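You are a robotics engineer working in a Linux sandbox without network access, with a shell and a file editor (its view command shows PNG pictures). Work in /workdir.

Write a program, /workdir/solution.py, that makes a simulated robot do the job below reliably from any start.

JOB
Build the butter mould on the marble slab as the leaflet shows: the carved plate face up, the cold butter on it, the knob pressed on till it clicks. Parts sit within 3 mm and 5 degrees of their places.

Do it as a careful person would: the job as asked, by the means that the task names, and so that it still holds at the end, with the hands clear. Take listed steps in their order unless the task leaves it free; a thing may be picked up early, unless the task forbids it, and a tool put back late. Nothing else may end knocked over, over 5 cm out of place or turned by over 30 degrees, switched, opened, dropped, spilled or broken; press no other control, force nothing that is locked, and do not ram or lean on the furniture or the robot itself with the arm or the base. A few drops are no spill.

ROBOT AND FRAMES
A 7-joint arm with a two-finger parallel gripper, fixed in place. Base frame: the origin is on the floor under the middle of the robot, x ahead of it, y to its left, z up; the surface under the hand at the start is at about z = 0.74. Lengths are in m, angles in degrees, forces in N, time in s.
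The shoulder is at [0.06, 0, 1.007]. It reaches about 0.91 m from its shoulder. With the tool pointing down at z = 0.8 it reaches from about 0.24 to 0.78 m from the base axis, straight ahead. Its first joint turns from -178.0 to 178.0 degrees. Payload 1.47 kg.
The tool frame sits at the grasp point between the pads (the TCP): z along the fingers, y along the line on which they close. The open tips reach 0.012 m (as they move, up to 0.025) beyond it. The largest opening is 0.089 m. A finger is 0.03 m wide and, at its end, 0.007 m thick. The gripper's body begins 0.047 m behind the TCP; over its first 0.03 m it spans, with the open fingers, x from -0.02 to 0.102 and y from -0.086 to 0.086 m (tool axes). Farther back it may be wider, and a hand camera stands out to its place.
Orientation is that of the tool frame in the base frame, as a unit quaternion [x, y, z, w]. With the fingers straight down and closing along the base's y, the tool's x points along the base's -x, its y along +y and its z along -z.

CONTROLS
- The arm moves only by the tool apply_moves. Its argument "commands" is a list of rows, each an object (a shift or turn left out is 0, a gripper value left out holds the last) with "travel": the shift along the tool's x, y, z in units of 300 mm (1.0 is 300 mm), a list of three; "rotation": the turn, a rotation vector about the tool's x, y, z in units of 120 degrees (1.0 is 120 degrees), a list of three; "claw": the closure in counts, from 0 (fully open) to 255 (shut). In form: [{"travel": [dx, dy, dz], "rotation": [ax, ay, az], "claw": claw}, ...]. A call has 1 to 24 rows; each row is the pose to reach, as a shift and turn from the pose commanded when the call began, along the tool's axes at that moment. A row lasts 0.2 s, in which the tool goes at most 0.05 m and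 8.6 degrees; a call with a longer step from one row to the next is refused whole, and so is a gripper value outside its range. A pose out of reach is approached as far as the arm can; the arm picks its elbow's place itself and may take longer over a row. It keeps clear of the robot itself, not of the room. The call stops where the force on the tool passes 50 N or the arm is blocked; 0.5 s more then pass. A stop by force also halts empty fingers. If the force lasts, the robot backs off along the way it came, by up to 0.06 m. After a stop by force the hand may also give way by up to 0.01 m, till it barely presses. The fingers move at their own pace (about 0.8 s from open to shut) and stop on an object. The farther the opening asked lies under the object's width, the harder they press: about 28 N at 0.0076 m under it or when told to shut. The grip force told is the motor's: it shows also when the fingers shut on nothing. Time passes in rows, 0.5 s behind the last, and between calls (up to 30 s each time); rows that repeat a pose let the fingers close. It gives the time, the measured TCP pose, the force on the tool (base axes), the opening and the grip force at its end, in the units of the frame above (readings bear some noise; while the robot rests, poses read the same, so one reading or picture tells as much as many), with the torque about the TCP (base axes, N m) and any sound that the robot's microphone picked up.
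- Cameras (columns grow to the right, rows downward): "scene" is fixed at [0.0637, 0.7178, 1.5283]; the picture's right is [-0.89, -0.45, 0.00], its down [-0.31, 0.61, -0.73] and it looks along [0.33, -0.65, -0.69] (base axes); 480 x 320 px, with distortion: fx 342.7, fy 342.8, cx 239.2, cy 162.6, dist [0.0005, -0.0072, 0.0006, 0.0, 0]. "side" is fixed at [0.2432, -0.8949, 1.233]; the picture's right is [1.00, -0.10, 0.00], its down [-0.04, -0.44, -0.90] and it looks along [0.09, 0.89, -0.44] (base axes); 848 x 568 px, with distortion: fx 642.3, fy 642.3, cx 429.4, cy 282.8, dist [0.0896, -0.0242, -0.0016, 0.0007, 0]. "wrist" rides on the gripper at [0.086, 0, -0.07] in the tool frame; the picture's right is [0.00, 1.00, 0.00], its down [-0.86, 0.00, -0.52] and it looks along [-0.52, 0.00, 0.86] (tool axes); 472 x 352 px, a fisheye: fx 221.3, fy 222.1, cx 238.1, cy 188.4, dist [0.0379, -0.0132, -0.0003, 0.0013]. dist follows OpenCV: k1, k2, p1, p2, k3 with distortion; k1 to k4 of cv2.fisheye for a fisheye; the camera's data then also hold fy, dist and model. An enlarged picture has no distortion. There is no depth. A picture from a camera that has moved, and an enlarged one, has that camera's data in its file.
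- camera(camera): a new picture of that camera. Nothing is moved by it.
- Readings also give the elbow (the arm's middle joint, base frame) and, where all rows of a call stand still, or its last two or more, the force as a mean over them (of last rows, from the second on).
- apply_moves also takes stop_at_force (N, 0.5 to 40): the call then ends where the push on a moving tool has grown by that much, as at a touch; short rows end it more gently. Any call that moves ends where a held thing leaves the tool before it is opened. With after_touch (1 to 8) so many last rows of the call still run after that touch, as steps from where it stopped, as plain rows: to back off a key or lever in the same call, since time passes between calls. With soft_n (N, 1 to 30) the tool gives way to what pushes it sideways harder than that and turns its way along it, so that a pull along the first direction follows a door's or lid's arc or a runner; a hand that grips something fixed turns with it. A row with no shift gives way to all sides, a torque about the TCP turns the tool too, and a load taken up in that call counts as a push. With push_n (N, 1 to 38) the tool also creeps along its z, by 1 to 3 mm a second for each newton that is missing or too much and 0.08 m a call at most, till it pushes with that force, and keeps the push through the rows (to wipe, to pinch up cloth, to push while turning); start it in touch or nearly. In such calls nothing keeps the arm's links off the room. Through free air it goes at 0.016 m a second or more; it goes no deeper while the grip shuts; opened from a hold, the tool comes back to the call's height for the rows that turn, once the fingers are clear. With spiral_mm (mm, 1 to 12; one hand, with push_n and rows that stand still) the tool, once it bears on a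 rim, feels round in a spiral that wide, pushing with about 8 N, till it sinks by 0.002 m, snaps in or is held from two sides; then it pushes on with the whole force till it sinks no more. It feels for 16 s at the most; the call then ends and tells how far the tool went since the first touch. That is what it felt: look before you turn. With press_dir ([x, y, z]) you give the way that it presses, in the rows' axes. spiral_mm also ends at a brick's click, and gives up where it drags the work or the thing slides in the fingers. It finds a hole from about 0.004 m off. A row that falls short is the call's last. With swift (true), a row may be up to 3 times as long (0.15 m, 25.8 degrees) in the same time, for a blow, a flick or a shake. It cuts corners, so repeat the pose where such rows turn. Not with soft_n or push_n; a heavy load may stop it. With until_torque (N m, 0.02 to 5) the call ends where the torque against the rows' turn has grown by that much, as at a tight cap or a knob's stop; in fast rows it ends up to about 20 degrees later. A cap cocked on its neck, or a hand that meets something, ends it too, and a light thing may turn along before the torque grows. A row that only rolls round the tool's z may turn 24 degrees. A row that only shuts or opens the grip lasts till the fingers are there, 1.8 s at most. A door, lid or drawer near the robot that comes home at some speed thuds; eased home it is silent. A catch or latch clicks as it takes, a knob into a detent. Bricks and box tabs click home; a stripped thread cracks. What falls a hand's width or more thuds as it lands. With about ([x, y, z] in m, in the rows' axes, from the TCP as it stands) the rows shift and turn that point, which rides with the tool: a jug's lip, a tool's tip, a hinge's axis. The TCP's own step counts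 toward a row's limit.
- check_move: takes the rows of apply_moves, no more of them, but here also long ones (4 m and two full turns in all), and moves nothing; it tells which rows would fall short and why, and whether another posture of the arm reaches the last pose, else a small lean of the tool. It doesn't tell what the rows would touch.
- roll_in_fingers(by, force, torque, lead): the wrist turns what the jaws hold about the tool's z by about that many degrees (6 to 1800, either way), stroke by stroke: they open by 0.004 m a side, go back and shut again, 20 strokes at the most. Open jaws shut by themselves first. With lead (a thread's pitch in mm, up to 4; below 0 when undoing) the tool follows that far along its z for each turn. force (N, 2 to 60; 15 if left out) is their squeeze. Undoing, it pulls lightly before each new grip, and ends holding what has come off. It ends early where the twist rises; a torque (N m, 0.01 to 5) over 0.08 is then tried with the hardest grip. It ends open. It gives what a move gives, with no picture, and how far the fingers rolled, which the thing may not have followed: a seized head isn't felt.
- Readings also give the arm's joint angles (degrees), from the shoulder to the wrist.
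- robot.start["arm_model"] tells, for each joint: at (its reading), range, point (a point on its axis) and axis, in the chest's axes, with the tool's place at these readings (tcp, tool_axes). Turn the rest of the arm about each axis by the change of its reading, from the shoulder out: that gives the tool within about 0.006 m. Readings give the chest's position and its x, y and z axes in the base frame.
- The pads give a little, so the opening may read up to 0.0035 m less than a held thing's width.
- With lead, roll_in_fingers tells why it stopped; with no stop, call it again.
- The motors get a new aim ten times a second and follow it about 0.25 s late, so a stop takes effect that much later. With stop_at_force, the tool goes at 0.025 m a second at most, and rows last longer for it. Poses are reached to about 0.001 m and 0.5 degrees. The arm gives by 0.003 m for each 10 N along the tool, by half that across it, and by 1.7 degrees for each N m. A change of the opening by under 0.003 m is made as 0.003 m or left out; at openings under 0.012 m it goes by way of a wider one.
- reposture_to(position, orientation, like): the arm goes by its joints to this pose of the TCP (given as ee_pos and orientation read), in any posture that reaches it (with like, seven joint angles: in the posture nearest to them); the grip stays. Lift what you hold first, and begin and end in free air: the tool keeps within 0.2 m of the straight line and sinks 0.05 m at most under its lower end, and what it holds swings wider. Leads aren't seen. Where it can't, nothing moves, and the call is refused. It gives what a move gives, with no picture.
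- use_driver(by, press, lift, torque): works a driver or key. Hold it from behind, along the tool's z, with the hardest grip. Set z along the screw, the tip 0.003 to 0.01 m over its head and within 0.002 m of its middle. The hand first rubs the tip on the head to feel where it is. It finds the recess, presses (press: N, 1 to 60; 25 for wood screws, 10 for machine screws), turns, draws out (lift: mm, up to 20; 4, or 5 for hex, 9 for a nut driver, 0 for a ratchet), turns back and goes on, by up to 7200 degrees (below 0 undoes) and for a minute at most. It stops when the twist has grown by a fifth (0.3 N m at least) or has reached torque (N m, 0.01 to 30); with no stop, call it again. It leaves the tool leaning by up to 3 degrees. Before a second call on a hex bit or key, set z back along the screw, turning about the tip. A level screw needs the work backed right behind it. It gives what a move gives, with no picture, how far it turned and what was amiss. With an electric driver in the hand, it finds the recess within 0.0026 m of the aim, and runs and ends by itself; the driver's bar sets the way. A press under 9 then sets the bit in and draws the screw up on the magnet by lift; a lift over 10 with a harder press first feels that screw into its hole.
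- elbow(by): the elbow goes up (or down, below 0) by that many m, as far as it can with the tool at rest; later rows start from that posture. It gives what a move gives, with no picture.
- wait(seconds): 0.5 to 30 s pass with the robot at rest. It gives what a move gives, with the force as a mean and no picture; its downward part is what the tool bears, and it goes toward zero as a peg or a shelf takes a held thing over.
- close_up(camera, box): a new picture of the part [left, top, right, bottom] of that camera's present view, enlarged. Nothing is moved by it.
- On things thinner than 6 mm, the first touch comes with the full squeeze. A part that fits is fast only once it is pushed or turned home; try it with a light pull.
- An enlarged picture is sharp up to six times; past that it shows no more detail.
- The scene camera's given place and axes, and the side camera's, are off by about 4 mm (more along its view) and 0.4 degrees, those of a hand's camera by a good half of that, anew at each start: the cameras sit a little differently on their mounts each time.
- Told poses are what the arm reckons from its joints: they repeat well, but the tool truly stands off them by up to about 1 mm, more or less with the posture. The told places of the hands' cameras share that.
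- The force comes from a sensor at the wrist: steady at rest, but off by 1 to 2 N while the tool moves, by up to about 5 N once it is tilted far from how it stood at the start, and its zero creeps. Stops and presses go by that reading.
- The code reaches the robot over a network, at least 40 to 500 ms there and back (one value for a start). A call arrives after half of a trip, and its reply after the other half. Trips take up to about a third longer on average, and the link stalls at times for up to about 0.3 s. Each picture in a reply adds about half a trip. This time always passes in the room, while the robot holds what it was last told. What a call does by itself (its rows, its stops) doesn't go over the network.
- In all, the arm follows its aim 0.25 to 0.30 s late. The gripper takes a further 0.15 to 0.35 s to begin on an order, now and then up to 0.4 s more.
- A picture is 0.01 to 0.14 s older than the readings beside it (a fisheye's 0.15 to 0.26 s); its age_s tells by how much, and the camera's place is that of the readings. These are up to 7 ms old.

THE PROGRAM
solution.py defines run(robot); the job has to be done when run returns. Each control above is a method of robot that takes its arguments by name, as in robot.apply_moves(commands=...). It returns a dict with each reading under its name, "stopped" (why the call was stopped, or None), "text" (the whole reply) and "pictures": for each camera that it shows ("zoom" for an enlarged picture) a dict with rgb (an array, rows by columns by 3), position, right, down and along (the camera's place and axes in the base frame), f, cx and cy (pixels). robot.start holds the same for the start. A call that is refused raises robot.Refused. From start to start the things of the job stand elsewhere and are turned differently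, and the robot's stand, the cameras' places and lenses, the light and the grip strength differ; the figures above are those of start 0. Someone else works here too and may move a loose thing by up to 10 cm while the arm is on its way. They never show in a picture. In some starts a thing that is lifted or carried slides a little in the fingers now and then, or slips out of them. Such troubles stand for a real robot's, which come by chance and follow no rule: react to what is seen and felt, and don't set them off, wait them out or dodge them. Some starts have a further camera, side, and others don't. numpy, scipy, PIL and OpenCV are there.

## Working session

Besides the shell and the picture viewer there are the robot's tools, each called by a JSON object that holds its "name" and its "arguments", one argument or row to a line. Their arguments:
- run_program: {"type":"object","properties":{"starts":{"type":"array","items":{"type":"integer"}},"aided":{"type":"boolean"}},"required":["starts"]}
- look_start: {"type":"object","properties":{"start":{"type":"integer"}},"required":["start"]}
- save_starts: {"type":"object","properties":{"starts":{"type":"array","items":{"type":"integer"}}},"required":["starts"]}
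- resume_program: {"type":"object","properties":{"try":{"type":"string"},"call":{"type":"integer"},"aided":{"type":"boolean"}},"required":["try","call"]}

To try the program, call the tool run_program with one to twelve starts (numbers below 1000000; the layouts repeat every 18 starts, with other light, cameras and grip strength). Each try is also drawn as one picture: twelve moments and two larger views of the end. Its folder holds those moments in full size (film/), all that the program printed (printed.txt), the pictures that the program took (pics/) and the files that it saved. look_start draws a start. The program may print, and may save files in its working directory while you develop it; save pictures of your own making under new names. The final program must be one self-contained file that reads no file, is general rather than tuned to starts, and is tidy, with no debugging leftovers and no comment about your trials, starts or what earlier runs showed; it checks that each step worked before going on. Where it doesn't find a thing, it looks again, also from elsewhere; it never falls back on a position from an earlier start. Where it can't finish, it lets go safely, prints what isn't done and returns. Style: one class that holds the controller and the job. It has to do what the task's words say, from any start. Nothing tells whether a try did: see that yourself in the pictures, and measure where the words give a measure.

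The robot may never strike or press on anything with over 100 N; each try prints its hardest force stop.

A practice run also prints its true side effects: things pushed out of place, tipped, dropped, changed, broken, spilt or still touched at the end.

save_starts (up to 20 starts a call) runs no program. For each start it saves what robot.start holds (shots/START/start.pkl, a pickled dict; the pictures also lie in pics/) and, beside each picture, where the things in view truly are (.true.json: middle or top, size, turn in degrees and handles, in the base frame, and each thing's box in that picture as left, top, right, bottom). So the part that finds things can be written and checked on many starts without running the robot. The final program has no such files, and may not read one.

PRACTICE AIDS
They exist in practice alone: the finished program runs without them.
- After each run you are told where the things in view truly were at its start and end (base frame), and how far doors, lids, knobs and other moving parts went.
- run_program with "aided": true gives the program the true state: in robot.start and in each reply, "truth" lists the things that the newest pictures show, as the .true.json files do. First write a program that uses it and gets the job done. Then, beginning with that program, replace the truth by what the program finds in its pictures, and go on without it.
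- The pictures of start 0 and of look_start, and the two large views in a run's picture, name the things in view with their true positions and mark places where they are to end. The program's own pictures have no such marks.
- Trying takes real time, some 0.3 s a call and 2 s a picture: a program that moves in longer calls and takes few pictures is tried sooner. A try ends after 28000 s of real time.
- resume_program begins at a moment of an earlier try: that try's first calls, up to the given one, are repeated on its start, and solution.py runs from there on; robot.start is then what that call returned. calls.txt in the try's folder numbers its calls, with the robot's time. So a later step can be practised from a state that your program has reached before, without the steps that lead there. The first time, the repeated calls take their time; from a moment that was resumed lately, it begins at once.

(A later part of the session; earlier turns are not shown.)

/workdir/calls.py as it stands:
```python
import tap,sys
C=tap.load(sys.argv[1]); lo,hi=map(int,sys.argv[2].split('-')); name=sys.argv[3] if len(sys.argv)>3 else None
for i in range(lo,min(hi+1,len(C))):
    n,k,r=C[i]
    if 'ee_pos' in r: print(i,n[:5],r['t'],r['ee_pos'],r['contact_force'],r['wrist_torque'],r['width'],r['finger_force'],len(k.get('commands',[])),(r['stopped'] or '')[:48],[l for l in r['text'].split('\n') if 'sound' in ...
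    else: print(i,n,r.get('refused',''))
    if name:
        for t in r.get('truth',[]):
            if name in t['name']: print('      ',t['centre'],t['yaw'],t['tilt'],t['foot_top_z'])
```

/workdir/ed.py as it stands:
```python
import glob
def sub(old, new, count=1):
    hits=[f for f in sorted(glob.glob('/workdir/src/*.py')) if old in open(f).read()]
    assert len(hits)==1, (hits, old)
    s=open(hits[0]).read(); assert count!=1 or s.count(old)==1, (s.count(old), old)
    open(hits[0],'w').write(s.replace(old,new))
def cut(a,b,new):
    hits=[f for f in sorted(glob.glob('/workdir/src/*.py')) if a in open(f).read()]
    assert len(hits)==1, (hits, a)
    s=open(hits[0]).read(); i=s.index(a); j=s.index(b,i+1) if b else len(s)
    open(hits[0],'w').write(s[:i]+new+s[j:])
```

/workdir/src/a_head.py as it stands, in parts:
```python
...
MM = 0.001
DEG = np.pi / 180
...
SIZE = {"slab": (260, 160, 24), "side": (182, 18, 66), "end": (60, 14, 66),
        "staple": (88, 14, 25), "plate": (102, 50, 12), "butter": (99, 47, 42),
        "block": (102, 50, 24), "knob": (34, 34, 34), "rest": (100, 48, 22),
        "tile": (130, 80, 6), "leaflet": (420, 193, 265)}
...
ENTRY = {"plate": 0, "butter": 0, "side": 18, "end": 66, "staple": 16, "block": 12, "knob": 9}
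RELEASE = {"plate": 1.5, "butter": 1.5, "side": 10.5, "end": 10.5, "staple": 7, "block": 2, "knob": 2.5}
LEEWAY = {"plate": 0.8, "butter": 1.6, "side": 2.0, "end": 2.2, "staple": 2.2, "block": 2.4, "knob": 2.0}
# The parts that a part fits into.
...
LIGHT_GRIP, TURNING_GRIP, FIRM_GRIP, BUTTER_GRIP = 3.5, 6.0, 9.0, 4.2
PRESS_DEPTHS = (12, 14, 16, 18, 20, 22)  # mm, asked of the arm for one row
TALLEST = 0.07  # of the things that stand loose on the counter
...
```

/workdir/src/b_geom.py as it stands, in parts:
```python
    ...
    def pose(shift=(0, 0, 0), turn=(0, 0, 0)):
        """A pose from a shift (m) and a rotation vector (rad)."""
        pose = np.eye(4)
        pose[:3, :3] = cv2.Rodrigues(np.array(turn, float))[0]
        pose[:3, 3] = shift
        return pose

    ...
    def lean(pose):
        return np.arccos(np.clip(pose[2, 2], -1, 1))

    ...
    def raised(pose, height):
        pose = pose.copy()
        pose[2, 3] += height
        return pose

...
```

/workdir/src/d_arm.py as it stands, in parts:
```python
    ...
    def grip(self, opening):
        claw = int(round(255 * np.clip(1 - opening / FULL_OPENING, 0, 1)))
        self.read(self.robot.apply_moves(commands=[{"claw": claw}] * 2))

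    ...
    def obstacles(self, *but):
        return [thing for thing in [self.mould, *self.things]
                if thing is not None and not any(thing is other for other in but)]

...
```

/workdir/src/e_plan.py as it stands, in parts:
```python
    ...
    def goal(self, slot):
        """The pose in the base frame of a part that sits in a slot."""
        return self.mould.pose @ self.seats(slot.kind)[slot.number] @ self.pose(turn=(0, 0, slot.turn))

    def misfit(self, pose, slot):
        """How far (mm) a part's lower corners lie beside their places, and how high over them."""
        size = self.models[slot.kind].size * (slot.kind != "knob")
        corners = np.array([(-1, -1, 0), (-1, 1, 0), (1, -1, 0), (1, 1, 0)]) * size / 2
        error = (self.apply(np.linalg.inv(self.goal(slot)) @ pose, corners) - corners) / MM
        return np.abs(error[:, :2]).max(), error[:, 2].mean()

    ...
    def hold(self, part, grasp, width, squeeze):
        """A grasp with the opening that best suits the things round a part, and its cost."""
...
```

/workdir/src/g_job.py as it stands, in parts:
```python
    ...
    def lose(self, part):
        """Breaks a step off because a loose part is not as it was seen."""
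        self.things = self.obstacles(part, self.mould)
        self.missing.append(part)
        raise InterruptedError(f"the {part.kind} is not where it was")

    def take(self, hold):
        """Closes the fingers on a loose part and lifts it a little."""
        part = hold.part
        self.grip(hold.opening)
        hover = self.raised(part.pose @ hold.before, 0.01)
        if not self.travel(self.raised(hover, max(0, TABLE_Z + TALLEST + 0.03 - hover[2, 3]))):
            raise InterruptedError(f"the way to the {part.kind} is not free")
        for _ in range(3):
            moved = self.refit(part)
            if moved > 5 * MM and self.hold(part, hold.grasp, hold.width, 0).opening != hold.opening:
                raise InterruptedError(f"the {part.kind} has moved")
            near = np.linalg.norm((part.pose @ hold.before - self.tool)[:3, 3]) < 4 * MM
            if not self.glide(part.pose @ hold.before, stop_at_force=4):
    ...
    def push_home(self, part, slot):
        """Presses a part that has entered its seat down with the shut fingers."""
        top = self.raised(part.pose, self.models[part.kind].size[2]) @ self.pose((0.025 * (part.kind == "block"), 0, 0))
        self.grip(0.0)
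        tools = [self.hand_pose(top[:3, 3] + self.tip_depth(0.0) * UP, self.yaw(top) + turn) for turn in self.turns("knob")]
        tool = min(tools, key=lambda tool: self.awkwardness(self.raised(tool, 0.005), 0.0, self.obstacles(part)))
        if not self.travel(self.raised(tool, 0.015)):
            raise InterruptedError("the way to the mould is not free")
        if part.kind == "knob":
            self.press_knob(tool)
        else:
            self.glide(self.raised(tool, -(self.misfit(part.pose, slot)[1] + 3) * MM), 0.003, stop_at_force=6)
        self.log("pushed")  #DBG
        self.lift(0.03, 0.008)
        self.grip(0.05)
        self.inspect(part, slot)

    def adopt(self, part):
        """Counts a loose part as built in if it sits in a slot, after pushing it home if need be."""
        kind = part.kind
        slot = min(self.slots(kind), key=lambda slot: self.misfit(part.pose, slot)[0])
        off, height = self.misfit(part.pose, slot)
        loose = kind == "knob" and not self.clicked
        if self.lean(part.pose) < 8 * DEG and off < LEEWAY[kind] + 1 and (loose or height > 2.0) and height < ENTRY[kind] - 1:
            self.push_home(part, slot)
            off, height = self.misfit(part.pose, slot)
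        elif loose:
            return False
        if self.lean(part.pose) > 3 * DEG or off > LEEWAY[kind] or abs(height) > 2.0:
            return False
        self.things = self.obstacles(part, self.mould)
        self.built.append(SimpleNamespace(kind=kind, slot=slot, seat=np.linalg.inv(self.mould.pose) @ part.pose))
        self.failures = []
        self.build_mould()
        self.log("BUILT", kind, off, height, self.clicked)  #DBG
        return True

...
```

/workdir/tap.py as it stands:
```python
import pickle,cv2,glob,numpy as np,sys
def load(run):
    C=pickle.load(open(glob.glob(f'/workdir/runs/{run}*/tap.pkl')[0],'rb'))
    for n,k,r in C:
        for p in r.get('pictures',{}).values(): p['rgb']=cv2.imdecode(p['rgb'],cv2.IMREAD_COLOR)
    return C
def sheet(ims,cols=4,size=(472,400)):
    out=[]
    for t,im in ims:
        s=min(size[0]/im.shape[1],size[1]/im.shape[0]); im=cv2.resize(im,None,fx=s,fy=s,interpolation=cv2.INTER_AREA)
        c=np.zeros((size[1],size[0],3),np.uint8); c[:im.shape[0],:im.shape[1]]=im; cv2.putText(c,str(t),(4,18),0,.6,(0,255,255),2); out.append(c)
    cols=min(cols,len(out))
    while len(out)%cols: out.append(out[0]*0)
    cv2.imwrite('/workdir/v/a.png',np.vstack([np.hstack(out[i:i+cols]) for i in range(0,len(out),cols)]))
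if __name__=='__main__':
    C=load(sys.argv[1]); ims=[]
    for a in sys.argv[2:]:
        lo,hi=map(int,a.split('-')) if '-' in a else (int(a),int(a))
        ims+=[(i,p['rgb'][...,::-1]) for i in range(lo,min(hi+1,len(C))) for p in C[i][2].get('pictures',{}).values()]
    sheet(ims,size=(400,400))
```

```bash
cd /workdir; grep -v "review \|elbow\|stopped in" runs/031_start64/log.txt | cut -c1-170
```

```text
   0 BUILT block 0.968 0.58 False
   0 PLAN knob 0.00356 [-0.00 0.00 29.75 173.87 46.59 0.00] 0.052 0 240
   6 refit knob 0.836 [0.82 -0.82 0.01 -0.01 0.01 -0.00]
   8 refit knob 0.838 [0.01 0.00 0.13 -0.00 0.01 -0.00]
  12 grip 33.1 5.5
  13 held 0.785 [-0.74 1.07 -0.37 -0.02 0.22 -0.00]
  18 held 0.801 [0.92 -1.03 0.86 -0.16 0.00 0.00]
  18 mould 0.805 [0.36 -0.38 -0.39 0.02 -0.02 -0.19]
  21 lowered -2.5 0.345 2.87 [0.7, 0.7, 0.4]
  25 mould 0.762 [0.13 0.19 0.13 -0.02 0.00 0.00]
  25 inspect knob 0.728 [-1.90 0.70 1.21 -0.07 -0.26 -0.06]
  30 pressed 8 None touch 0.9017 0.9017 None 0 [('pressi', 0.834), ('wooden', 0.86)]
  32 pressed 10 None touch 0.9015 0.9015 None 0 [('pressi', 0.834), ('wooden', 0.86)]
  34 pressed 12 None touch 0.9018 0.9018 None 0 [('pressi', 0.834), ('wooden', 0.86)]
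  36 pressed 14 None touch 0.9016 0.9016 None 0 [('pressi', 0.834), ('wooden', 0.86)]
  38 pressed 16 None touch 0.9019 0.9019 None 0 [('pressi', 0.834), ('wooden', 0.86)]
  40 pressed 18 None touch 0.9017 0.9017 None 0 [('pressi', 0.834), ('wooden', 0.86)]
  42 pressed 20 snap touch 0.9016 0.9016 None 0 [('pressi', 0.834), ('wooden', 0.859)]
  44 pressed 22 None touch 0.9006 0.9006 None 0 [('pressi', 0.834), ('wooden', 0.859)]
  46 pressed 24 None touch 0.9006 0.9006 None 0 [('pressi', 0.834), ('wooden', 0.859)]
  48 pressed 26 None touch 0.9006 0.9006 None 0 [('pressi', 0.834), ('wooden', 0.859)]
  50 pressed 28 None touch 0.9007 0.9007 None 0 [('pressi', 0.834), ('wooden', 0.859)]
  52 pressed 30 None touch 0.9005 0.9005 None 0 [('pressi', 0.834), ('wooden', 0.859)]
  52 pushed
  56 mould 0.795 [-0.38 -0.83 0.18 0.01 0.01 0.24]
  56 inspect knob 0.815 [0.35 0.22 1.10 0.04 0.07 -0.08]
  56 BUILT knob 0.354 1.1 True
  65   member plate 15 0.77 0.733 0.285 -0.196
  65   member butter 11 0.374 0.611 1.42 -0.0372
  65   member side 374 0.787 0.856 0.685 0.0827
  65   member side 393 0.859 0.888 0.559 0.466
  65   member end 152 0.889 0.916 0.547 0.918
  65   member end 156 0.862 0.914 0.392 1.02
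  65   member staple 334 0.845 0.867 0.203 0.532
  65   member staple 332 0.876 0.889 0.745 0.752
  65   member block 403 0.812 0.853 0.679 0.545
  65   member knob 229 0.855 0.897 0.0698 0.688
cpu 5
```

```bash
cd /workdir; cat > e5.py <<'E'
from ed import *
sub("PRESS_DEPTHS = (12, 14, 16, 18, 20, 22)","PRESS_DEPTHS = (21, 24, 27, 30, 33, 36)")
cut("""        loose = kind == "knob" and not self.clicked""","""        self.things = self.obstacles(part, self.mould)
        self.built.append""","""        entered = self.lean(part.pose) < 8 * DEG and off < LEEWAY[kind] + 1.5 and height < ENTRY[kind] - 1
        if entered and (not self.clicked if kind == "knob" else height > 2.0):
            self.push_home(part, slot)
            off, height = self.misfit(part.pose, slot)
        if kind == "knob":
            if not (entered and self.clicked):
                return False
            part.pose = self.goal(slot)
        elif self.lean(part.pose) > 3 * DEG or off > LEEWAY[kind] or abs(height) > 2.0:
            return False
""")
sub("""        top = self.raised(part.pose, self.models[part.kind].size[2]) @ self.pose((0.025 * (part.kind == "block"), 0, 0))
""","""        height = self.misfit(part.pose, slot)[1]
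        top = self.goal(slot) @ self.pose((0.025 * (part.kind == "block"), 0, (SIZE[part.kind][2] + height) * MM))
""")
sub("-(self.misfit(part.pose, slot)[1] + 3) * MM), 0.003","-(height + 3) * MM), 0.003")
sub("""        part = hold.part
        self.grip(hold.opening)
""","""        part, self.clicked = hold.part, False
        self.grip(hold.opening)
""")
sub('"block": 2, "knob": 2.5}','"block": 2, "knob": 3}')
sub('"block": 2.4, "knob": 2.0}','"block": 2.4, "knob": 2.4}')
E
python3 e5.py; for s in 67 71 59; do echo == $s; grep -v "review \|elbow\|stopped in\|member" runs/030_start$s/log.txt | awk '/PLAN staple/{buf=""} {buf=buf"\n"$0} /does not go in/{print buf}' | cut -c1-90; done
```

```text
== 67

 232 PLAN staple 0.113 [0.00 0.00 37.12 180.00 0.00 0.00] 0.032 1 0
 237 refit staple 0.925 [0.39 0.03 -0.12 -0.07 -0.42 0.12]
 239 refit staple 0.891 [0.47 0.30 -0.13 0.67 -0.20 0.07]
 243 grip 14 11.8
 244 held 0.848 [-0.54 0.94 -1.87 -0.03 1.53 0.11]
 249 held 0.881 [-3.91 -1.38 -2.52 0.04 1.55 0.27]
 249 mould 0.84 [-0.01 -0.15 -0.46 -0.04 -0.05 -0.05]
 252 lowered 2.5 0.889 14.2 [0.1, -0.6, 0.9]
 253 lowered 2.5 0.109 13.7 [-0.2, -0.2, -0.6]
 255 held 0.809 [0.01 0.01 0.85 -0.00 0.93 -0.08]
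 255 mould 0.841 [-0.30 0.07 0.17 -0.03 -0.01 -0.01]
 257 lowered 3.5 0.928 15.3 [0.2, -0.1, 1.3]
 259 held 0.885 [-0.59 0.32 -1.11 -0.01 0.47 0.11]
 259 mould 0.845 [0.23 0.02 -0.21 -0.01 -0.01 0.01]
 261 lowered 2.5 0.401 14.1 [0.2, -0.4, 1.1]
 262 lowered 2.5 0.488 13.2 [0.7, -0.4, -0.1]
 264 held 0.903 [-0.27 -0.34 -0.03 0.01 2.04 -0.02]
 264 mould 0.796 [-0.01 0.82 0.23 0.01 -0.01 -0.05]
 266 lowered 2.5 0.845 13.9 [0.2, -0.5, 0.9]
 267 lowered 2.5 0.889 13.1 [0.4, -0.6, -0.1]
 269 held 0.89 [-1.08 0.19 0.32 -0.01 1.14 -0.10]
 269 mould 0.848 [0.02 -0.82 0.07 0.01 -0.01 -0.07]
 271 lowered 3.5 0.529 14.1 [0.1, -0.3, 1.1]
 272 lowered 3.5 0.812 13.1 [0.2, -0.4, -0.4]
 274 held 0.907 [-1.39 -1.41 -0.86 0.06 2.42 0.03]
 274 mould 0.816 [0.09 0.32 0.03 -0.03 0.01 0.06]
 276 lowered 3 0.358 13.5 [-0.1, 0.0, 0.6]
 277 lowered 3 0.427 12.7 [-0.2, 0.0, 0.2]
 279 held 0.915 [-1.30 0.42 -0.43 -0.01 1.91 -0.04]
 279 mould 0.824 [-0.08 -0.25 0.10 -0.00 -0.01 -0.07]
 281 lowered 2.5 0.725 12.8 [0.3, -0.1, 1.1]
 282 lowered 2.5 0.989 11.7 [0.4, -0.1, -0.1]
 284 held 0.908 [0.17 -0.39 1.20 0.02 2.02 -0.02]
 284 mould 0.828 [0.04 0.12 -0.06 -0.01 -0.02 0.04]
 286 lowered 4.5 1.14 13.3 [0.0, 0.1, 1.1]
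 287 lowered 4.5 0.83 13 [-0.1, -0.1, 0.0]
 289 held 0.911 [-0.26 -0.23 -0.35 0.02 0.40 -0.07]
 289 mould 0.842 [0.25 -0.26 -0.33 -0.00 -0.02 -0.13]
 291 lowered 4 1.18 13.4 [0.4, -0.2, 1.0]
 292 lowered 4 0.77 12.5 [0.0, -0.2, -0.4]
 294 held 0.881 [-0.18 0.45 0.71 -0.02 1.49 0.12]
 294 mould 0.831 [-0.37 0.12 0.11 0.01 -0.02 -0.02]
 295 INTERRUPTED the staple does not go in
== 71

 247 PLAN staple 0.858 [-10.00 -0.00 37.12 0.00 180.00 0.00] 0.032 1 0
 252 refit staple 0.917 [-1.51 0.82 -0.08 -0.21 0.32 0.17]
 254 refit staple 0.867 [-0.33 0.26 -0.08 -0.18 0.18 -0.11]
 258 grip 14.1 11.4
 259 held 0.854 [0.12 0.85 -0.13 -0.02 -0.81 0.09]
 264 held 0.753 [-0.93 -0.84 -0.81 0.02 -1.80 -0.07]
 264 mould 0.769 [0.46 0.08 -0.03 0.05 -0.07 -0.14]
 267 lowered 5.5 0.88 17.2 [-0.6, -0.9, 0.1]
 269 held 0.756 [-0.03 0.41 0.42 -0.02 -1.95 0.13]
 269 mould 0.798 [-0.10 -0.14 0.22 0.05 -0.05 -0.03]
 271 lowered 6 0.246 18.4 [-0.5, -0.7, 0.6]
 273 held 0.793 [13.30 -0.42 6.87 -0.06 -23.82 0.04]
 273 mould 0.807 [-0.15 -0.24 0.02 0.03 -0.04 0.09]
 275 lowered 11 9.98 21.4 [-0.5, -2.1, 0.0]
 277 held 0.825 [-1.05 0.27 -8.82 -0.02 -0.04 0.33]
 277 mould 0.766 [0.44 -0.59 -0.00 -0.00 -0.02 0.21]
 279 lowered 2 7.66 13.8 [0.0, -3.6, -1.2]
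 280 lowered 2 7.18 13.3 [-1.1, -1.9, -0.8]
 282 held 0.855 [0.61 0.00 -4.35 0.00 0.19 -0.34]
 282 mould 0.738 [-0.12 0.06 -0.09 0.01 0.01 -0.21]
 284 lowered -2.5 4.89 15.2 [-0.6, -0.6, -0.5]
 286 held 0.846 [-0.35 -0.16 1.64 0.01 -0.33 -0.10]
 286 mould 0.831 [0.44 0.63 -0.19 -0.02 0.00 -0.22]
 288 lowered -0.5 0.996 16.9 [-0.5, -0.2, 0.8]
 290 held 0.856 [0.26 0.19 0.97 -0.01 -0.23 -0.03]
 290 mould 0.84 [-0.11 0.37 0.06 -0.05 -0.01 0.11]
 292 lowered 0.5 0.648 18.2 [-0.8, -0.8, 0.7]
 294 held 0.831 [0.15 -0.28 0.31 0.02 0.17 0.10]
 294 mould 0.829 [-0.00 -0.05 -0.05 -0.04 0.01 0.07]
 296 lowered 0.5 0.673 18.3 [-0.7, -0.7, 0.7]
 298 held 0.864 [-0.26 0.18 -0.22 -0.01 -0.08 -0.02]
 298 mould 0.835 [-0.04 -0.01 -0.05 -0.04 0.01 -0.10]
 300 lowered 0.5 0.979 17.7 [-0.4, -0.7, 0.2]
 302 held 0.854 [0.03 0.19 0.20 -0.01 -0.11 -0.13]
 302 mould 0.838 [-0.04 -0.42 0.02 -0.04 0.02 0.02]
 303 INTERRUPTED the staple does not go in
== 59

 206 PLAN staple 0.0813 [0.00 0.00 37.12 180.00 0.00 0.00] 0.032 0 180
 211 refit staple 0.923 [0.34 0.31 -0.12 1.66 0.02 0.15]
 213 refit staple 0.926 [-0.31 0.79 -0.15 1.30 0.31 -0.03]
 217 grip 14.1 11.6
 218 held 0.866 [-1.56 -0.01 -2.32 0.00 1.93 -0.10]
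 223 held 0.867 [-0.33 -0.38 3.40 0.01 3.19 -0.04]
 223 mould 0.889 [0.32 -0.10 -0.04 0.02 0.03 -0.14]
 226 lowered 9 0.416 20.6 [-0.3, 0.2, 0.8]
 228 held 0.869 [-0.69 -0.03 0.90 0.00 1.63 -0.16]
 228 mould 0.874 [-0.18 -0.12 0.06 0.00 0.02 0.03]
 230 lowered 10 0.475 22 [0.2, 0.3, -0.3]
 232 held 0.855 [-0.96 0.03 0.44 -0.00 2.47 0.07]
 232 mould 0.882 [0.10 -0.18 0.07 -0.01 0.02 0.06]
 234 lowered 11 0.91 23.7 [0.4, 0.1, -0.8]
 236 held 0.873 [0.41 -0.02 -7.90 0.01 -4.19 -0.03]
 236 mould 0.877 [-0.27 -0.20 -0.08 0.01 -0.01 0.05]
 238 lowered 2 0.528 13.3 [0.0, 0.5, 0.5]
 239 lowered 2 0.708 12.8 [0.0, 0.4, -0.8]
 241 held 0.878 [-0.40 0.09 1.17 -0.01 1.89 0.13]
 241 mould 0.862 [0.09 0.25 0.21 0.01 0.01 -0.01]
 243 lowered 4 0.561 13.8 [-0.4, 0.4, 0.9]
 244 lowered 4 0.516 13.6 [0.0, 0.3, -0.8]
 246 held 0.884 [-0.62 0.26 0.15 -0.02 1.71 -0.03]
 246 mould 0.86 [0.11 -0.31 0.25 -0.00 0.02 -0.06]
 248 lowered 4.5 0.24 13.7 [-0.3, 0.8, 0.6]
 249 lowered 4.5 1.68 13.1 [0.3, 0.4, -0.7]
 251 held 0.876 [-0.52 -0.21 0.20 0.00 1.20 0.05]
 251 mould 0.882 [-0.20 0.04 -0.06 0.00 0.01 0.05]
 253 lowered 5 1.1 13.7 [0.0, 0.6, -0.1]
 254 lowered 5 2 12.9 [-0.1, 0.5, -0.7]
 256 held 0.854 [-0.57 -0.12 0.42 -0.00 1.65 0.03]
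 256 mould 0.871 [0.05 -0.06 0.05 -0.01 -0.01 0.03]
 258 lowered 5.5 1.15 13.9 [0.1, 0.4, 0.4]
 259 lowered 5.5 1.89 13.3 [0.1, 0.5, -0.7]
 261 held 0.865 [-0.16 0.10 0.57 -0.01 1.49 -0.04]
 261 mould 0.875 [0.13 0.05 -0.11 0.01 -0.01 -0.09]
 263 lowered 6.5 0.659 14.2 [0.0, 0.3, 0.4]
 264 lowered 6.5 2.09 13.7 [0.0, 0.4, -0.8]
 266 held 0.874 [-2.23 0.11 -0.79 0.00 0.95 0.10]
 266 mould 0.89 [0.09 0.13 0.26 -0.01 -0.02 0.03]
 267 INTERRUPTED the staple does not go in
```

```bash
cd /workdir; python3 calls.py 030_start67 243-270 brass | cut -c1-120 | grep -v "^[0-9]* c" | awk '/apply/{printf "\n%s",$0; next} {printf " %s",$0}' | cut -c1-230; echo;  python3 calls.py 030_start59 217-245 brass | cut -c1-120 | grep -v "^[0-9]* c" | awk '/apply/{printf "\n%s",$0; next} {printf " %s",$0}' | cut -c1-230; python3 tap.py 030_start67 244 248-249 254-255 273-274 294
```

```text
243 apply 383.7 [0.5918, -0.064, 0.778] [-0.2, 0.0, 1.1] [0.0, 0.01, 0.0] 0.014 11.8 2  []        [0.591, -0.065, 0.753] 110.0 1 [0.74, 0.765]        [0.468, 0.087, 0.826] 14.0 0 [0.814, 0.839]        [0.591, -0.065, 0.753] 110.0 
245 apply 385.5 [0.5924, -0.0631, 0.7929] [0.2, -0.3, -0.2] [0.04, 0.02, 0.0] 0.014 12.2 5  []        [0.591, -0.064, 0.767] 110.0 1 [0.755, 0.78]        [0.468, 0.087, 0.826] 14.0 0 [0.814, 0.839]
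246 apply 390.2 [0.6222, 0.1261, 0.8951] [0.4, 0.2, 0.1] [-0.04, 0.03, 0.0] 0.014 11.8 20  []        [0.622, 0.125, 0.87] -166.0 1 [0.857, 0.883]        [0.468, 0.087, 0.826] 14.0 0 [0.814, 0.839]
247 apply 391.1 [0.6225, 0.1261, 0.8949] [0.4, 0.1, 0.2] [-0.03, 0.03, 0.0] 0.014 11.5 1  []        [0.622, 0.125, 0.87] -166.0 1 [0.856, 0.883]        [0.468, 0.087, 0.826] 14.0 0 [0.814, 0.839]        [0.622, 0.125, 0.87] -166.0
250 apply 393.2 [0.6234, 0.1268, 0.8955] [0.4, 0.1, 0.0] [-0.02, 0.03, 0.0] 0.014 27.9 2  []        [0.623, 0.126, 0.87] -166.0 1 [0.857, 0.883]        [0.468, 0.087, 0.826] 14.0 0 [0.814, 0.839]
251 apply 395.1 [0.6197, 0.129, 0.8749] [0.1, 0.0, -0.1] [0.01, -0.01, 0.0] 0.014 27.8 6  []        [0.62, 0.129, 0.849] -166.0 2 [0.835, 0.863]        [0.468, 0.087, 0.826] 14.0 0 [0.814, 0.839]
252 apply 396.5 [0.6204, 0.1291, 0.8689] [0.1, -0.6, 0.9] [0.05, 0.04, -0.01] 0.014 27.9 6 stopped in row 4: the force o        [0.62, 0.129, 0.844] -166.0 2 [0.83, 0.858]        [0.468, 0.087, 0.826] 14.0 0 [0.814, 0.839]
253 apply 397.8 [0.6197, 0.1288, 0.8685] [-0.2, -0.2, -0.6] [0.02, -0.05, 0.01] 0.014 28.1 4 stopped in row 3: the force        [0.62, 0.128, 0.843] -166.0 1 [0.83, 0.857]        [0.468, 0.087, 0.826] 14.0 0 [0.814, 0.839]        
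256 apply 399.7 [0.6193, 0.128, 0.8751] [-0.1, -0.4, -0.3] [0.05, -0.04, 0.0] 0.014 27.4 3  []        [0.619, 0.128, 0.85] -166.0 3 [0.835, 0.864]        [0.468, 0.087, 0.826] 14.0 0 [0.814, 0.839]
257 apply 401.1 [0.6204, 0.1286, 0.8694] [0.2, -0.1, 1.3] [0.0, 0.02, -0.01] 0.014 28.3 6 stopped in row 4: the force on        [0.62, 0.129, 0.844] -166.0 3 [0.829, 0.859]        [0.468, 0.087, 0.826] 14.0 0 [0.814, 0.839]       
260 apply 403.1 [0.6188, 0.1288, 0.8749] [0.1, -0.5, 0.0] [0.07, -0.01, 0.0] 0.014 28.2 3  []        [0.619, 0.129, 0.85] -166.0 3 [0.835, 0.864]        [0.468, 0.087, 0.826] 14.0 0 [0.814, 0.839]
261 apply 404.5 [0.6197, 0.1291, 0.8692] [0.2, -0.4, 1.1] [0.05, 0.02, 0.0] 0.014 27.6 6 stopped in row 4: the force on         [0.619, 0.129, 0.844] -166.0 3 [0.83, 0.858]        [0.468, 0.087, 0.826] 14.0 0 [0.814, 0.839]
262 apply 405.7 [0.6199, 0.1283, 0.8683] [0.7, -0.4, -0.1] [0.04, 0.08, 0.01] 0.014 28.4 4 stopped in row 3: the force o        [0.62, 0.128, 0.843] -166.0 1 [0.83, 0.857]        [0.468, 0.087, 0.826] 14.0 0 [0.814, 0.839]        
265 apply 407.7 [0.6197, 0.1291, 0.8761] [0.1, 0.0, -0.3] [-0.01, -0.01, 0.0] 0.014 28.0 3  []        [0.619, 0.13, 0.851] -166.0 3 [0.836, 0.866]        [0.468, 0.087, 0.826] 14.0 0 [0.814, 0.839]
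266 apply 409.1 [0.6203, 0.1292, 0.8693] [0.2, -0.5, 0.9] [0.01, -0.02, 0.01] 0.014 28.0 6 stopped in row 4: the force o        [0.62, 0.13, 0.844] -166.0 3 [0.829, 0.859]        [0.468, 0.087, 0.826] 14.0 0 [0.814, 0.839]
267 apply 410.4 [0.6202, 0.1291, 0.8685] [0.4, -0.6, -0.1] [0.07, 0.01, 0.01] 0.014 28.2 4 stopped in row 3: the force o        [0.62, 0.13, 0.844] -166.0 2 [0.83, 0.858]        [0.468, 0.087, 0.826] 14.0 0 [0.814, 0.839]        [
270 apply 412.3 [0.62, 0.1271, 0.8756] [0.5, 0.0, -0.2] [-0.02, 0.03, 0.01] 0.014 27.8 3  []        [0.619, 0.128, 0.851] -166.0 4 [0.835, 0.866]        [0.468, 0.087, 0.826] 14.0 0 [0.814, 0.839]


217 apply 416.4 [0.6753, -0.2999, 0.7775] [0.1, 0.2, 0.4] [-0.04, 0.0, -0.01] 0.0141 11.6 2  []        [0.576, 0.075, 0.826] -111.0 0 [0.814, 0.839]        [0.677, -0.299, 0.753] 99.0 1 [0.74, 0.765]        [0.576, 0.075, 0.826] -
219 apply 418.7 [0.6747, -0.2998, 0.7925] [-0.2, 0.1, -0.6] [-0.01, -0.04, 0.0] 0.0141 12.1 5  []        [0.576, 0.075, 0.826] -111.0 0 [0.814, 0.839]        [0.676, -0.299, 0.767] 99.0 1 [0.755, 0.78]
220 apply 423.6 [0.5146, -0.0909, 0.8972] [0.0, 0.0, -0.7] [0.0, -0.01, 0.0] 0.0141 11.9 20  []        [0.576, 0.075, 0.826] -111.0 0 [0.814, 0.839]        [0.517, -0.091, 0.872] 68.0 2 [0.858, 0.886]
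221 apply 425.2 [0.5217, -0.0725, 0.8962] [0.1, 0.1, -0.7] [-0.03, 0.0, 0.0] 0.0141 11.1 3  []        [0.576, 0.075, 0.826] -111.0 0 [0.814, 0.839]        [0.524, -0.073, 0.871] 69.0 2 [0.857, 0.885]        [0.576, 0.075, 0.826] -
224 apply 428.2 [0.5216, -0.0725, 0.8965] [0.0, 0.3, -0.5] [-0.05, 0.0, 0.0] 0.0141 27.6 2  []        [0.576, 0.075, 0.826] -111.0 0 [0.814, 0.839]        [0.523, -0.073, 0.871] 69.0 2 [0.858, 0.885]
225 apply 430.5 [0.5201, -0.0707, 0.8705] [0.2, 0.6, 0.4] [-0.02, 0.03, -0.02] 0.0141 28.0 7  []        [0.576, 0.075, 0.826] -111.0 0 [0.814, 0.839]        [0.523, -0.071, 0.845] 70.0 5 [0.829, 0.862]
226 apply 431.9 [0.5203, -0.0709, 0.8704] [-0.3, 0.2, 0.8] [0.0, 0.05, -0.01] 0.0141 28.5 4 stopped in row 2: the force         [0.576, 0.075, 0.827] -111.0 0 [0.814, 0.839]        [0.523, -0.072, 0.845] 70.0 5 [0.829, 0.862]     
229 apply 434.5 [0.5204, -0.0703, 0.871] [-0.2, 0.8, 3.1] [0.01, 0.11, -0.02] 0.0141 28.0 2  []        [0.577, 0.075, 0.827] -111.0 0 [0.814, 0.839]        [0.524, -0.071, 0.846] 70.0 6 [0.829, 0.863]
230 apply 435.8 [0.5205, -0.0704, 0.8709] [0.2, 0.3, -0.3] [-0.04, 0.02, -0.02] 0.0141 27.9 4 stopped in row 2: the forc        [0.577, 0.075, 0.826] -111.0 0 [0.814, 0.839]        [0.524, -0.072, 0.846] 70.0 6 [0.829, 0.863]     
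233 apply 438.5 [0.5199, -0.0702, 0.8723] [-0.6, 0.5, 0.5] [-0.04, 0.04, -0.02] 0.0141 28.3 2 stopped in row 2: the forc        [0.577, 0.075, 0.827] -111.0 0 [0.814, 0.839]        [0.525, -0.072, 0.848] 70.0 8 [0.829, 0.867]
234 apply 439.9 [0.5205, -0.0704, 0.8722] [0.4, 0.1, -0.8] [-0.02, 0.04, -0.01] 0.0141 27.9 5 stopped in row 3: the forc        [0.577, 0.075, 0.826] -111.0 0 [0.814, 0.839]        [0.525, -0.072, 0.848] 70.0 8 [0.829, 0.866]     
237 apply 442.8 [0.5226, -0.0719, 0.8764] [0.1, 0.4, -0.7] [-0.06, 0.0, -0.01] 0.0141 28.1 3  []        [0.577, 0.075, 0.826] -111.0 0 [0.814, 0.839]        [0.526, -0.073, 0.852] 70.0 4 [0.836, 0.867]
238 apply 444.4 [0.5227, -0.0718, 0.8697] [0.0, 0.5, 0.5] [-0.06, 0.04, -0.01] 0.0141 28.3 6 stopped in row 4: the force        [0.577, 0.075, 0.826] -111.0 0 [0.814, 0.839]        [0.526, -0.073, 0.845] 70.0 4 [0.829, 0.86]
239 apply 445.9 [0.5226, -0.0723, 0.8692] [0.0, 0.4, -0.8] [-0.06, 0.0, -0.01] 0.0141 27.4 4 stopped in row 3: the force        [0.577, 0.075, 0.826] -111.0 0 [0.814, 0.839]        [0.525, -0.073, 0.845] 70.0 2 [0.83, 0.859]      
242 apply 448.8 [0.5213, -0.0709, 0.8756] [0.3, 0.4, -0.9] [-0.06, 0.03, -0.02] 0.0141 27.7 3  []        [0.577, 0.075, 0.826] -111.0 0 [0.814, 0.839]        [0.525, -0.072, 0.851] 70.0 4 [0.836, 0.866]
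243 apply 450.5 [0.5212, -0.0705, 0.8692] [-0.4, 0.4, 0.9] [-0.03, 0.08, 0.0] 0.0141 27.6 6 stopped in row 4: the force         [0.577, 0.075, 0.826] -111.0 0 [0.814, 0.839]        [0.525, -0.072, 0.845] 70.0 4 [0.829, 0.86]
244 apply 452.0 [0.5208, -0.0713, 0.869] [0.0, 0.3, -0.8] [-0.05, 0.0, -0.02] 0.0141 27.7 4 stopped in row 3: the force         [0.577, 0.075, 0.826] -111.0 0 [0.814, 0.839]        [0.524, -0.072, 0.845] 70.0 3 [0.83, 0.86]       
```

View /workdir/v/a.png

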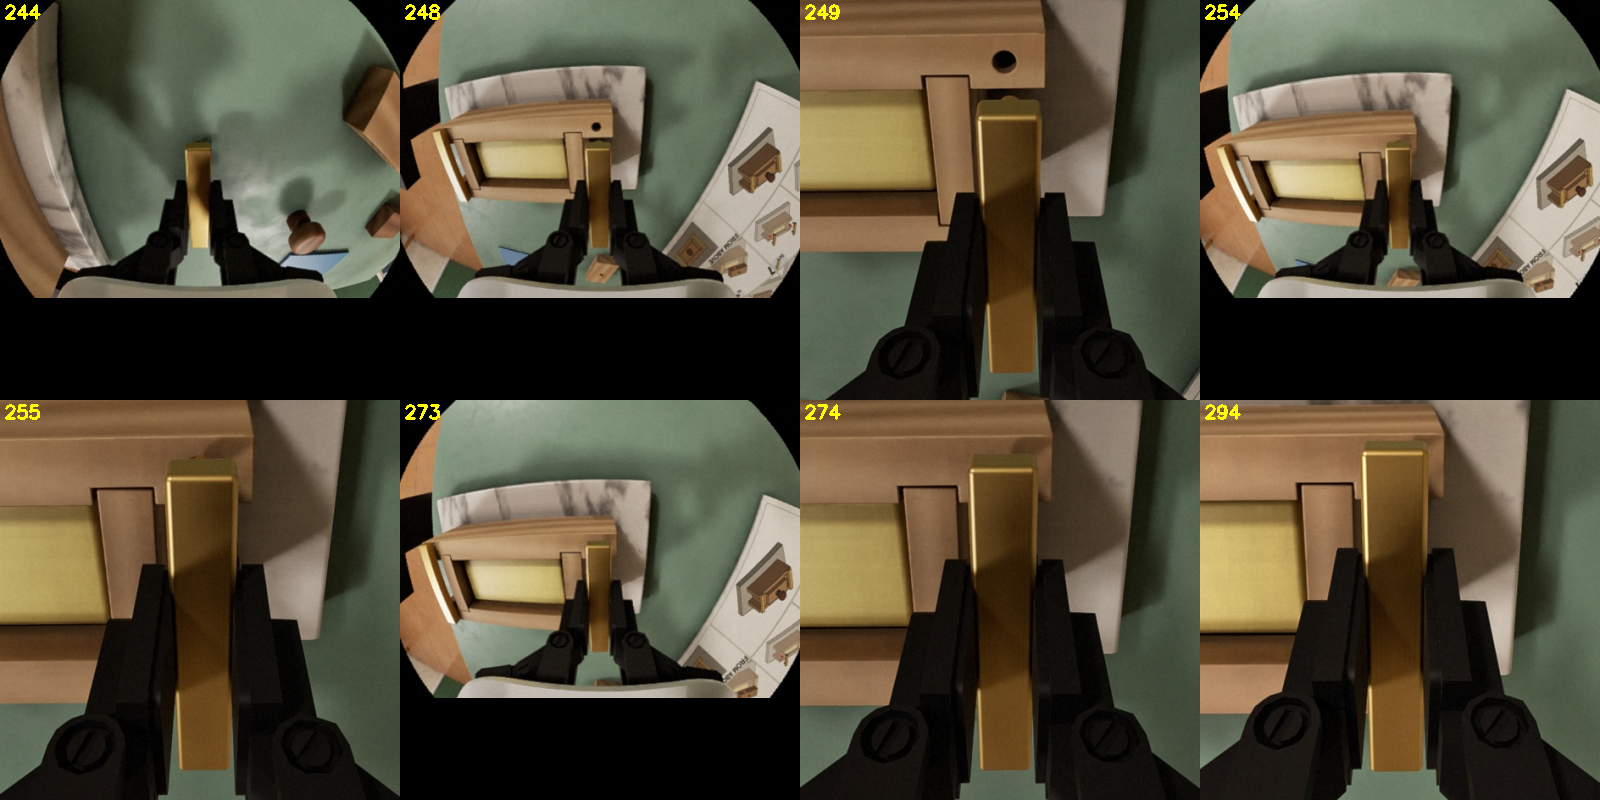

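```bash
cd /workdir && ls && wc -l src/*.py && cat build.py && cat src/a_head.py
```

```text
base.py
build.py
calls.py
data.py
e1.py
e2.py
e3.py
e4.py
e5.py
ed.py
exp1.py
exp2.py
exp3.py
exp4.py
exp5.py
exp6.py
exp_head.py
inj1.py
meas.py
mk6.py
o1.txt
o2.txt
off.py
old
pics
runs
shots
solution.py
src
start0
t1.py
t10.py
t11.py
t2.py
t20.py
t21.py
t22.py
t23.py
t3.py
t3a.out
t4.py
t5.py
t6.py
t7.py
t8.out
t8.py
t9.py
tap.py
truth.pkl
v
   108 src/a_head.py
   249 src/b_geom.py
   362 src/c_vision.py
   298 src/d_arm.py
   223 src/e_plan.py
   221 src/f_find.py
   342 src/g_job.py
    66 src/z_dev.py
  1869 total
import glob,sys,re,pickle,base64
src=''.join(open(f).read() for f in sorted(glob.glob('/workdir/src/[a-y]_*.py')))
a=sys.argv
if 'final' in a: src=''.join(l for l in src.splitlines(True) if '#DBG' not in l)
else: src+=open('/workdir/src/z_dev.py').read()
if 'resume' in a:
    run,call=a[a.index('resume')+1:][:2]; d=glob.glob(f'/workdir/runs/{run}*')[0]
    n,name,blob=[s for s in pickle.load(open(d+'/states.pkl','rb')) if s[0]==int(call) and s[1] in('advance','recover')][0]
    start=dict(pickle.load(open(d+'/tap.pkl','rb'))[0][2]); start['lens']={k:v for k,v in start.pop('pictures')['wrist'].items() if k!='rgb'}; start.pop('truth',None)
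    src+=f"RESUME = {base64.b64encode(pickle.dumps((name,blob,start)))!r}\n"; print('resume',name)
if 'inject' in a: src+=open(a[a.index('inject')+1]).read()
compile(src,'s','exec'); open('/workdir/solution.py','w').write(src); print(len(src.splitlines()),'lines')
"""Builds the butter mould on the marble slab in the order of the leaflet.

All things are found in the pictures of the hand camera by fitting edge models to them.
A pose is a 4 x 4 matrix. A thing's frame has its origin in the middle of its underside,
z up, x along its length and y across it, the way in which the fingers close on it.
"""
import contextlib
import itertools
from types import SimpleNamespace

import cv2
import numpy as np
from scipy.spatial.transform import Rotation

MM = 0.001
DEG = np.pi / 180
TABLE_Z = 0.74
SURVEY_Z = 1.15
WALL_DISTANCE = 0.78  # beyond this, what is not counter may be wall
FARTHEST = 0.95  # things are sought up to this far from the shoulder's axis

# Length, width and height of each thing's body, in mm.
SIZE = {"slab": (260, 160, 24), "side": (182, 18, 66), "end": (60, 14, 66),
        "staple": (88, 14, 25), "plate": (102, 50, 12), "butter": (99, 47, 42),
        "block": (102, 50, 24), "knob": (34, 34, 34), "rest": (100, 48, 22),
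        "tile": (130, 80, 6), "leaflet": (420, 193, 265)}
LOOSE = {"side": 2, "butter": 1, "block": 1, "end": 2, "plate": 1, "rest": 1, "tile": 1,
         "staple": 2, "knob": 1}
PROPPED = ("butter", "staple")  # these may lie on the tile or the rest
ORDER = ("plate", "butter", "side", "side", "end", "end", "staple", "staple", "block", "knob")
# Colour of each top face against the counter's: log red/green, log green/blue, log green.
COLOUR = {"slab": (0.19, -0.15, 0.4), "side": (0.35, 0.13, 0.2), "end": (0.39, 0.17, 0.13),
          "staple": (0.43, 0.45, -0.05), "plate": (0.55, 0.2, -0.65), "butter": (0.22, 0.22, 0.5),
          "block": (0.4, 0.2, 0.08), "knob": (0.53, 0.25, -0.5), "rest": (0.58, 0.27, -0.5),
          "tile": (-0.17, -0.39, -0.15), "leaflet": (0.19, -0.12, 0.45)}
GLARE = (0.17, 0.0, 0.65)

# The mould's measures, in mm.
PIN_X, PIN_Y, PIN_HEIGHT = 78.0, 35.0, 18.0
HOLE_X, HOLE_RADIUS = 78.2, 3.7
GROOVE_X, GROOVE_WIDTH, GROOVE_DEPTH = 59.2, 15.4, 5.1
STAPLE_LEG = 16.0
STUD_HEIGHT = 9.0
LEAFLET_RUN = 150.0

# For each part, in mm: the height of the fingertips over its underside, how far off its middle it
# may be taken, the heights over its seat at which it enters and below which it may be let go, and
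# how far beside its place it may be left.
TIPS = {"plate": 2, "butter": 20, "side": 47, "end": 47, "staple": 12, "block": 13.5, "knob": 5}
OFF_MIDDLE = {"plate": 28, "butter": 16, "side": 30, "end": 7, "staple": 20, "block": 24, "knob": 0}
ENTRY = {"plate": 0, "butter": 0, "side": 18, "end": 66, "staple": 16, "block": 12, "knob": 9}
RELEASE = {"plate": 1.5, "butter": 1.5, "side": 10.5, "end": 10.5, "staple": 7, "block": 2, "knob": 3}
LEEWAY = {"plate": 0.8, "butter": 1.6, "side": 2.0, "end": 2.2, "staple": 2.2, "block": 2.4, "knob": 2.4}
# The parts that a part fits into.
MATES = {"end": ("side",), "staple": ("side",), "block": ("side", "end"), "knob": ("block",)}
# The own axes about which half a turn leaves a part's shape the same.
SYMMETRY = {"side": (1,), "end": (0, 1, 2), "butter": (0, 1, 2), "plate": (0, 1, 2), "block": (2,), "staple": (2,)}
# The turns (degrees) that lay an upright part on each of its faces.
FACES = ((0, 0, 0), (0, 90, 0), (0, -90, 0), (90, 0, 0), (-90, 0, 0), (180, 0, 0))

FULL_OPENING = 0.0889
WIDEST = 0.07  # of what the fingers are put round
MOST_SLANT = 62 * DEG  # of the fingers against the plumb line
# How far under a part's width the fingers are asked to close, in mm.
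LIGHT_GRIP, TURNING_GRIP, FIRM_GRIP, BUTTER_GRIP = 3.5, 6.0, 9.0, 4.2
PRESS_DEPTHS = (21, 24, 27, 30, 33, 36)  # mm, asked of the arm for one row
TALLEST = 0.07  # of the things that stand loose on the counter
PART_ROOM, HAND_ROOM = 0.027, 0.014  # kept free under a carried part and under the hand
CELL, CELLS = 0.004, 640  # the map of heights, centred on the base

STEPS = 12  # samples to each side of an edge
MOUNT_SPREAD = (3 * MM,) * 3 + (0.3 * DEG,) * 3
MIN_RATING, SURE_RATING = 0.3, 0.6
SEARCH_REACH, SEARCH_HEIGHT = 0.16, 0.15  # of the room in which a lost part is sought at a time

# Headings of the hand for views from all sides, and for views from between those.
ALL_ROUND, BETWEEN = (135, 45, -45, -135), (165, 90, 0, -90)
UP, ALONG = np.array([0.0, 0.0, 1.0]), np.array([1.0, 0.0, 0.0])


class ButterMould:
    """The controller and the job."""

    def __init__(self, robot):
        self.robot = robot
        self.models = {kind: self.build_model(kind) for kind in SIZE}
        self.hand_skins = {}
        self.random = np.random.default_rng(0)
        self.trials = np.vstack([np.zeros(6), self.random.uniform(-1, 1, (1500, 6))])
        self.counter_colour = np.array([105, 122, 98], np.float32)
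        self.mount_fix = np.eye(4)
        self.reply = self.tool = self.opening = None
        self.held = None  # a part with its pose in the tool frame
        self.clicked = False  # whether the knob was heard to take
        self.read(robot.start)
        self.aim = self.tool
        self.chest = np.array(robot.start["chest position"])
        self.shoulder = self.chest + robot.start["arm_model"]["point"][0]
        self.lens = robot.start["pictures"]["wrist"]
        self.mount = np.linalg.inv(self.tool) @ self.make_view(self.lens).told
        self.counter = None  # its outline
        self.mould = None  # the slab with the built parts
        self.built = []  # parts with their seats in the slab's frame
        self.things = []  # everything else on the counter
        self.missing = []  # things that are not where they were last known to be
        self.target = self.tool  # where the hand last set out for
        self.failures = []  # the targets of the steps that failed since a part was last built in
```

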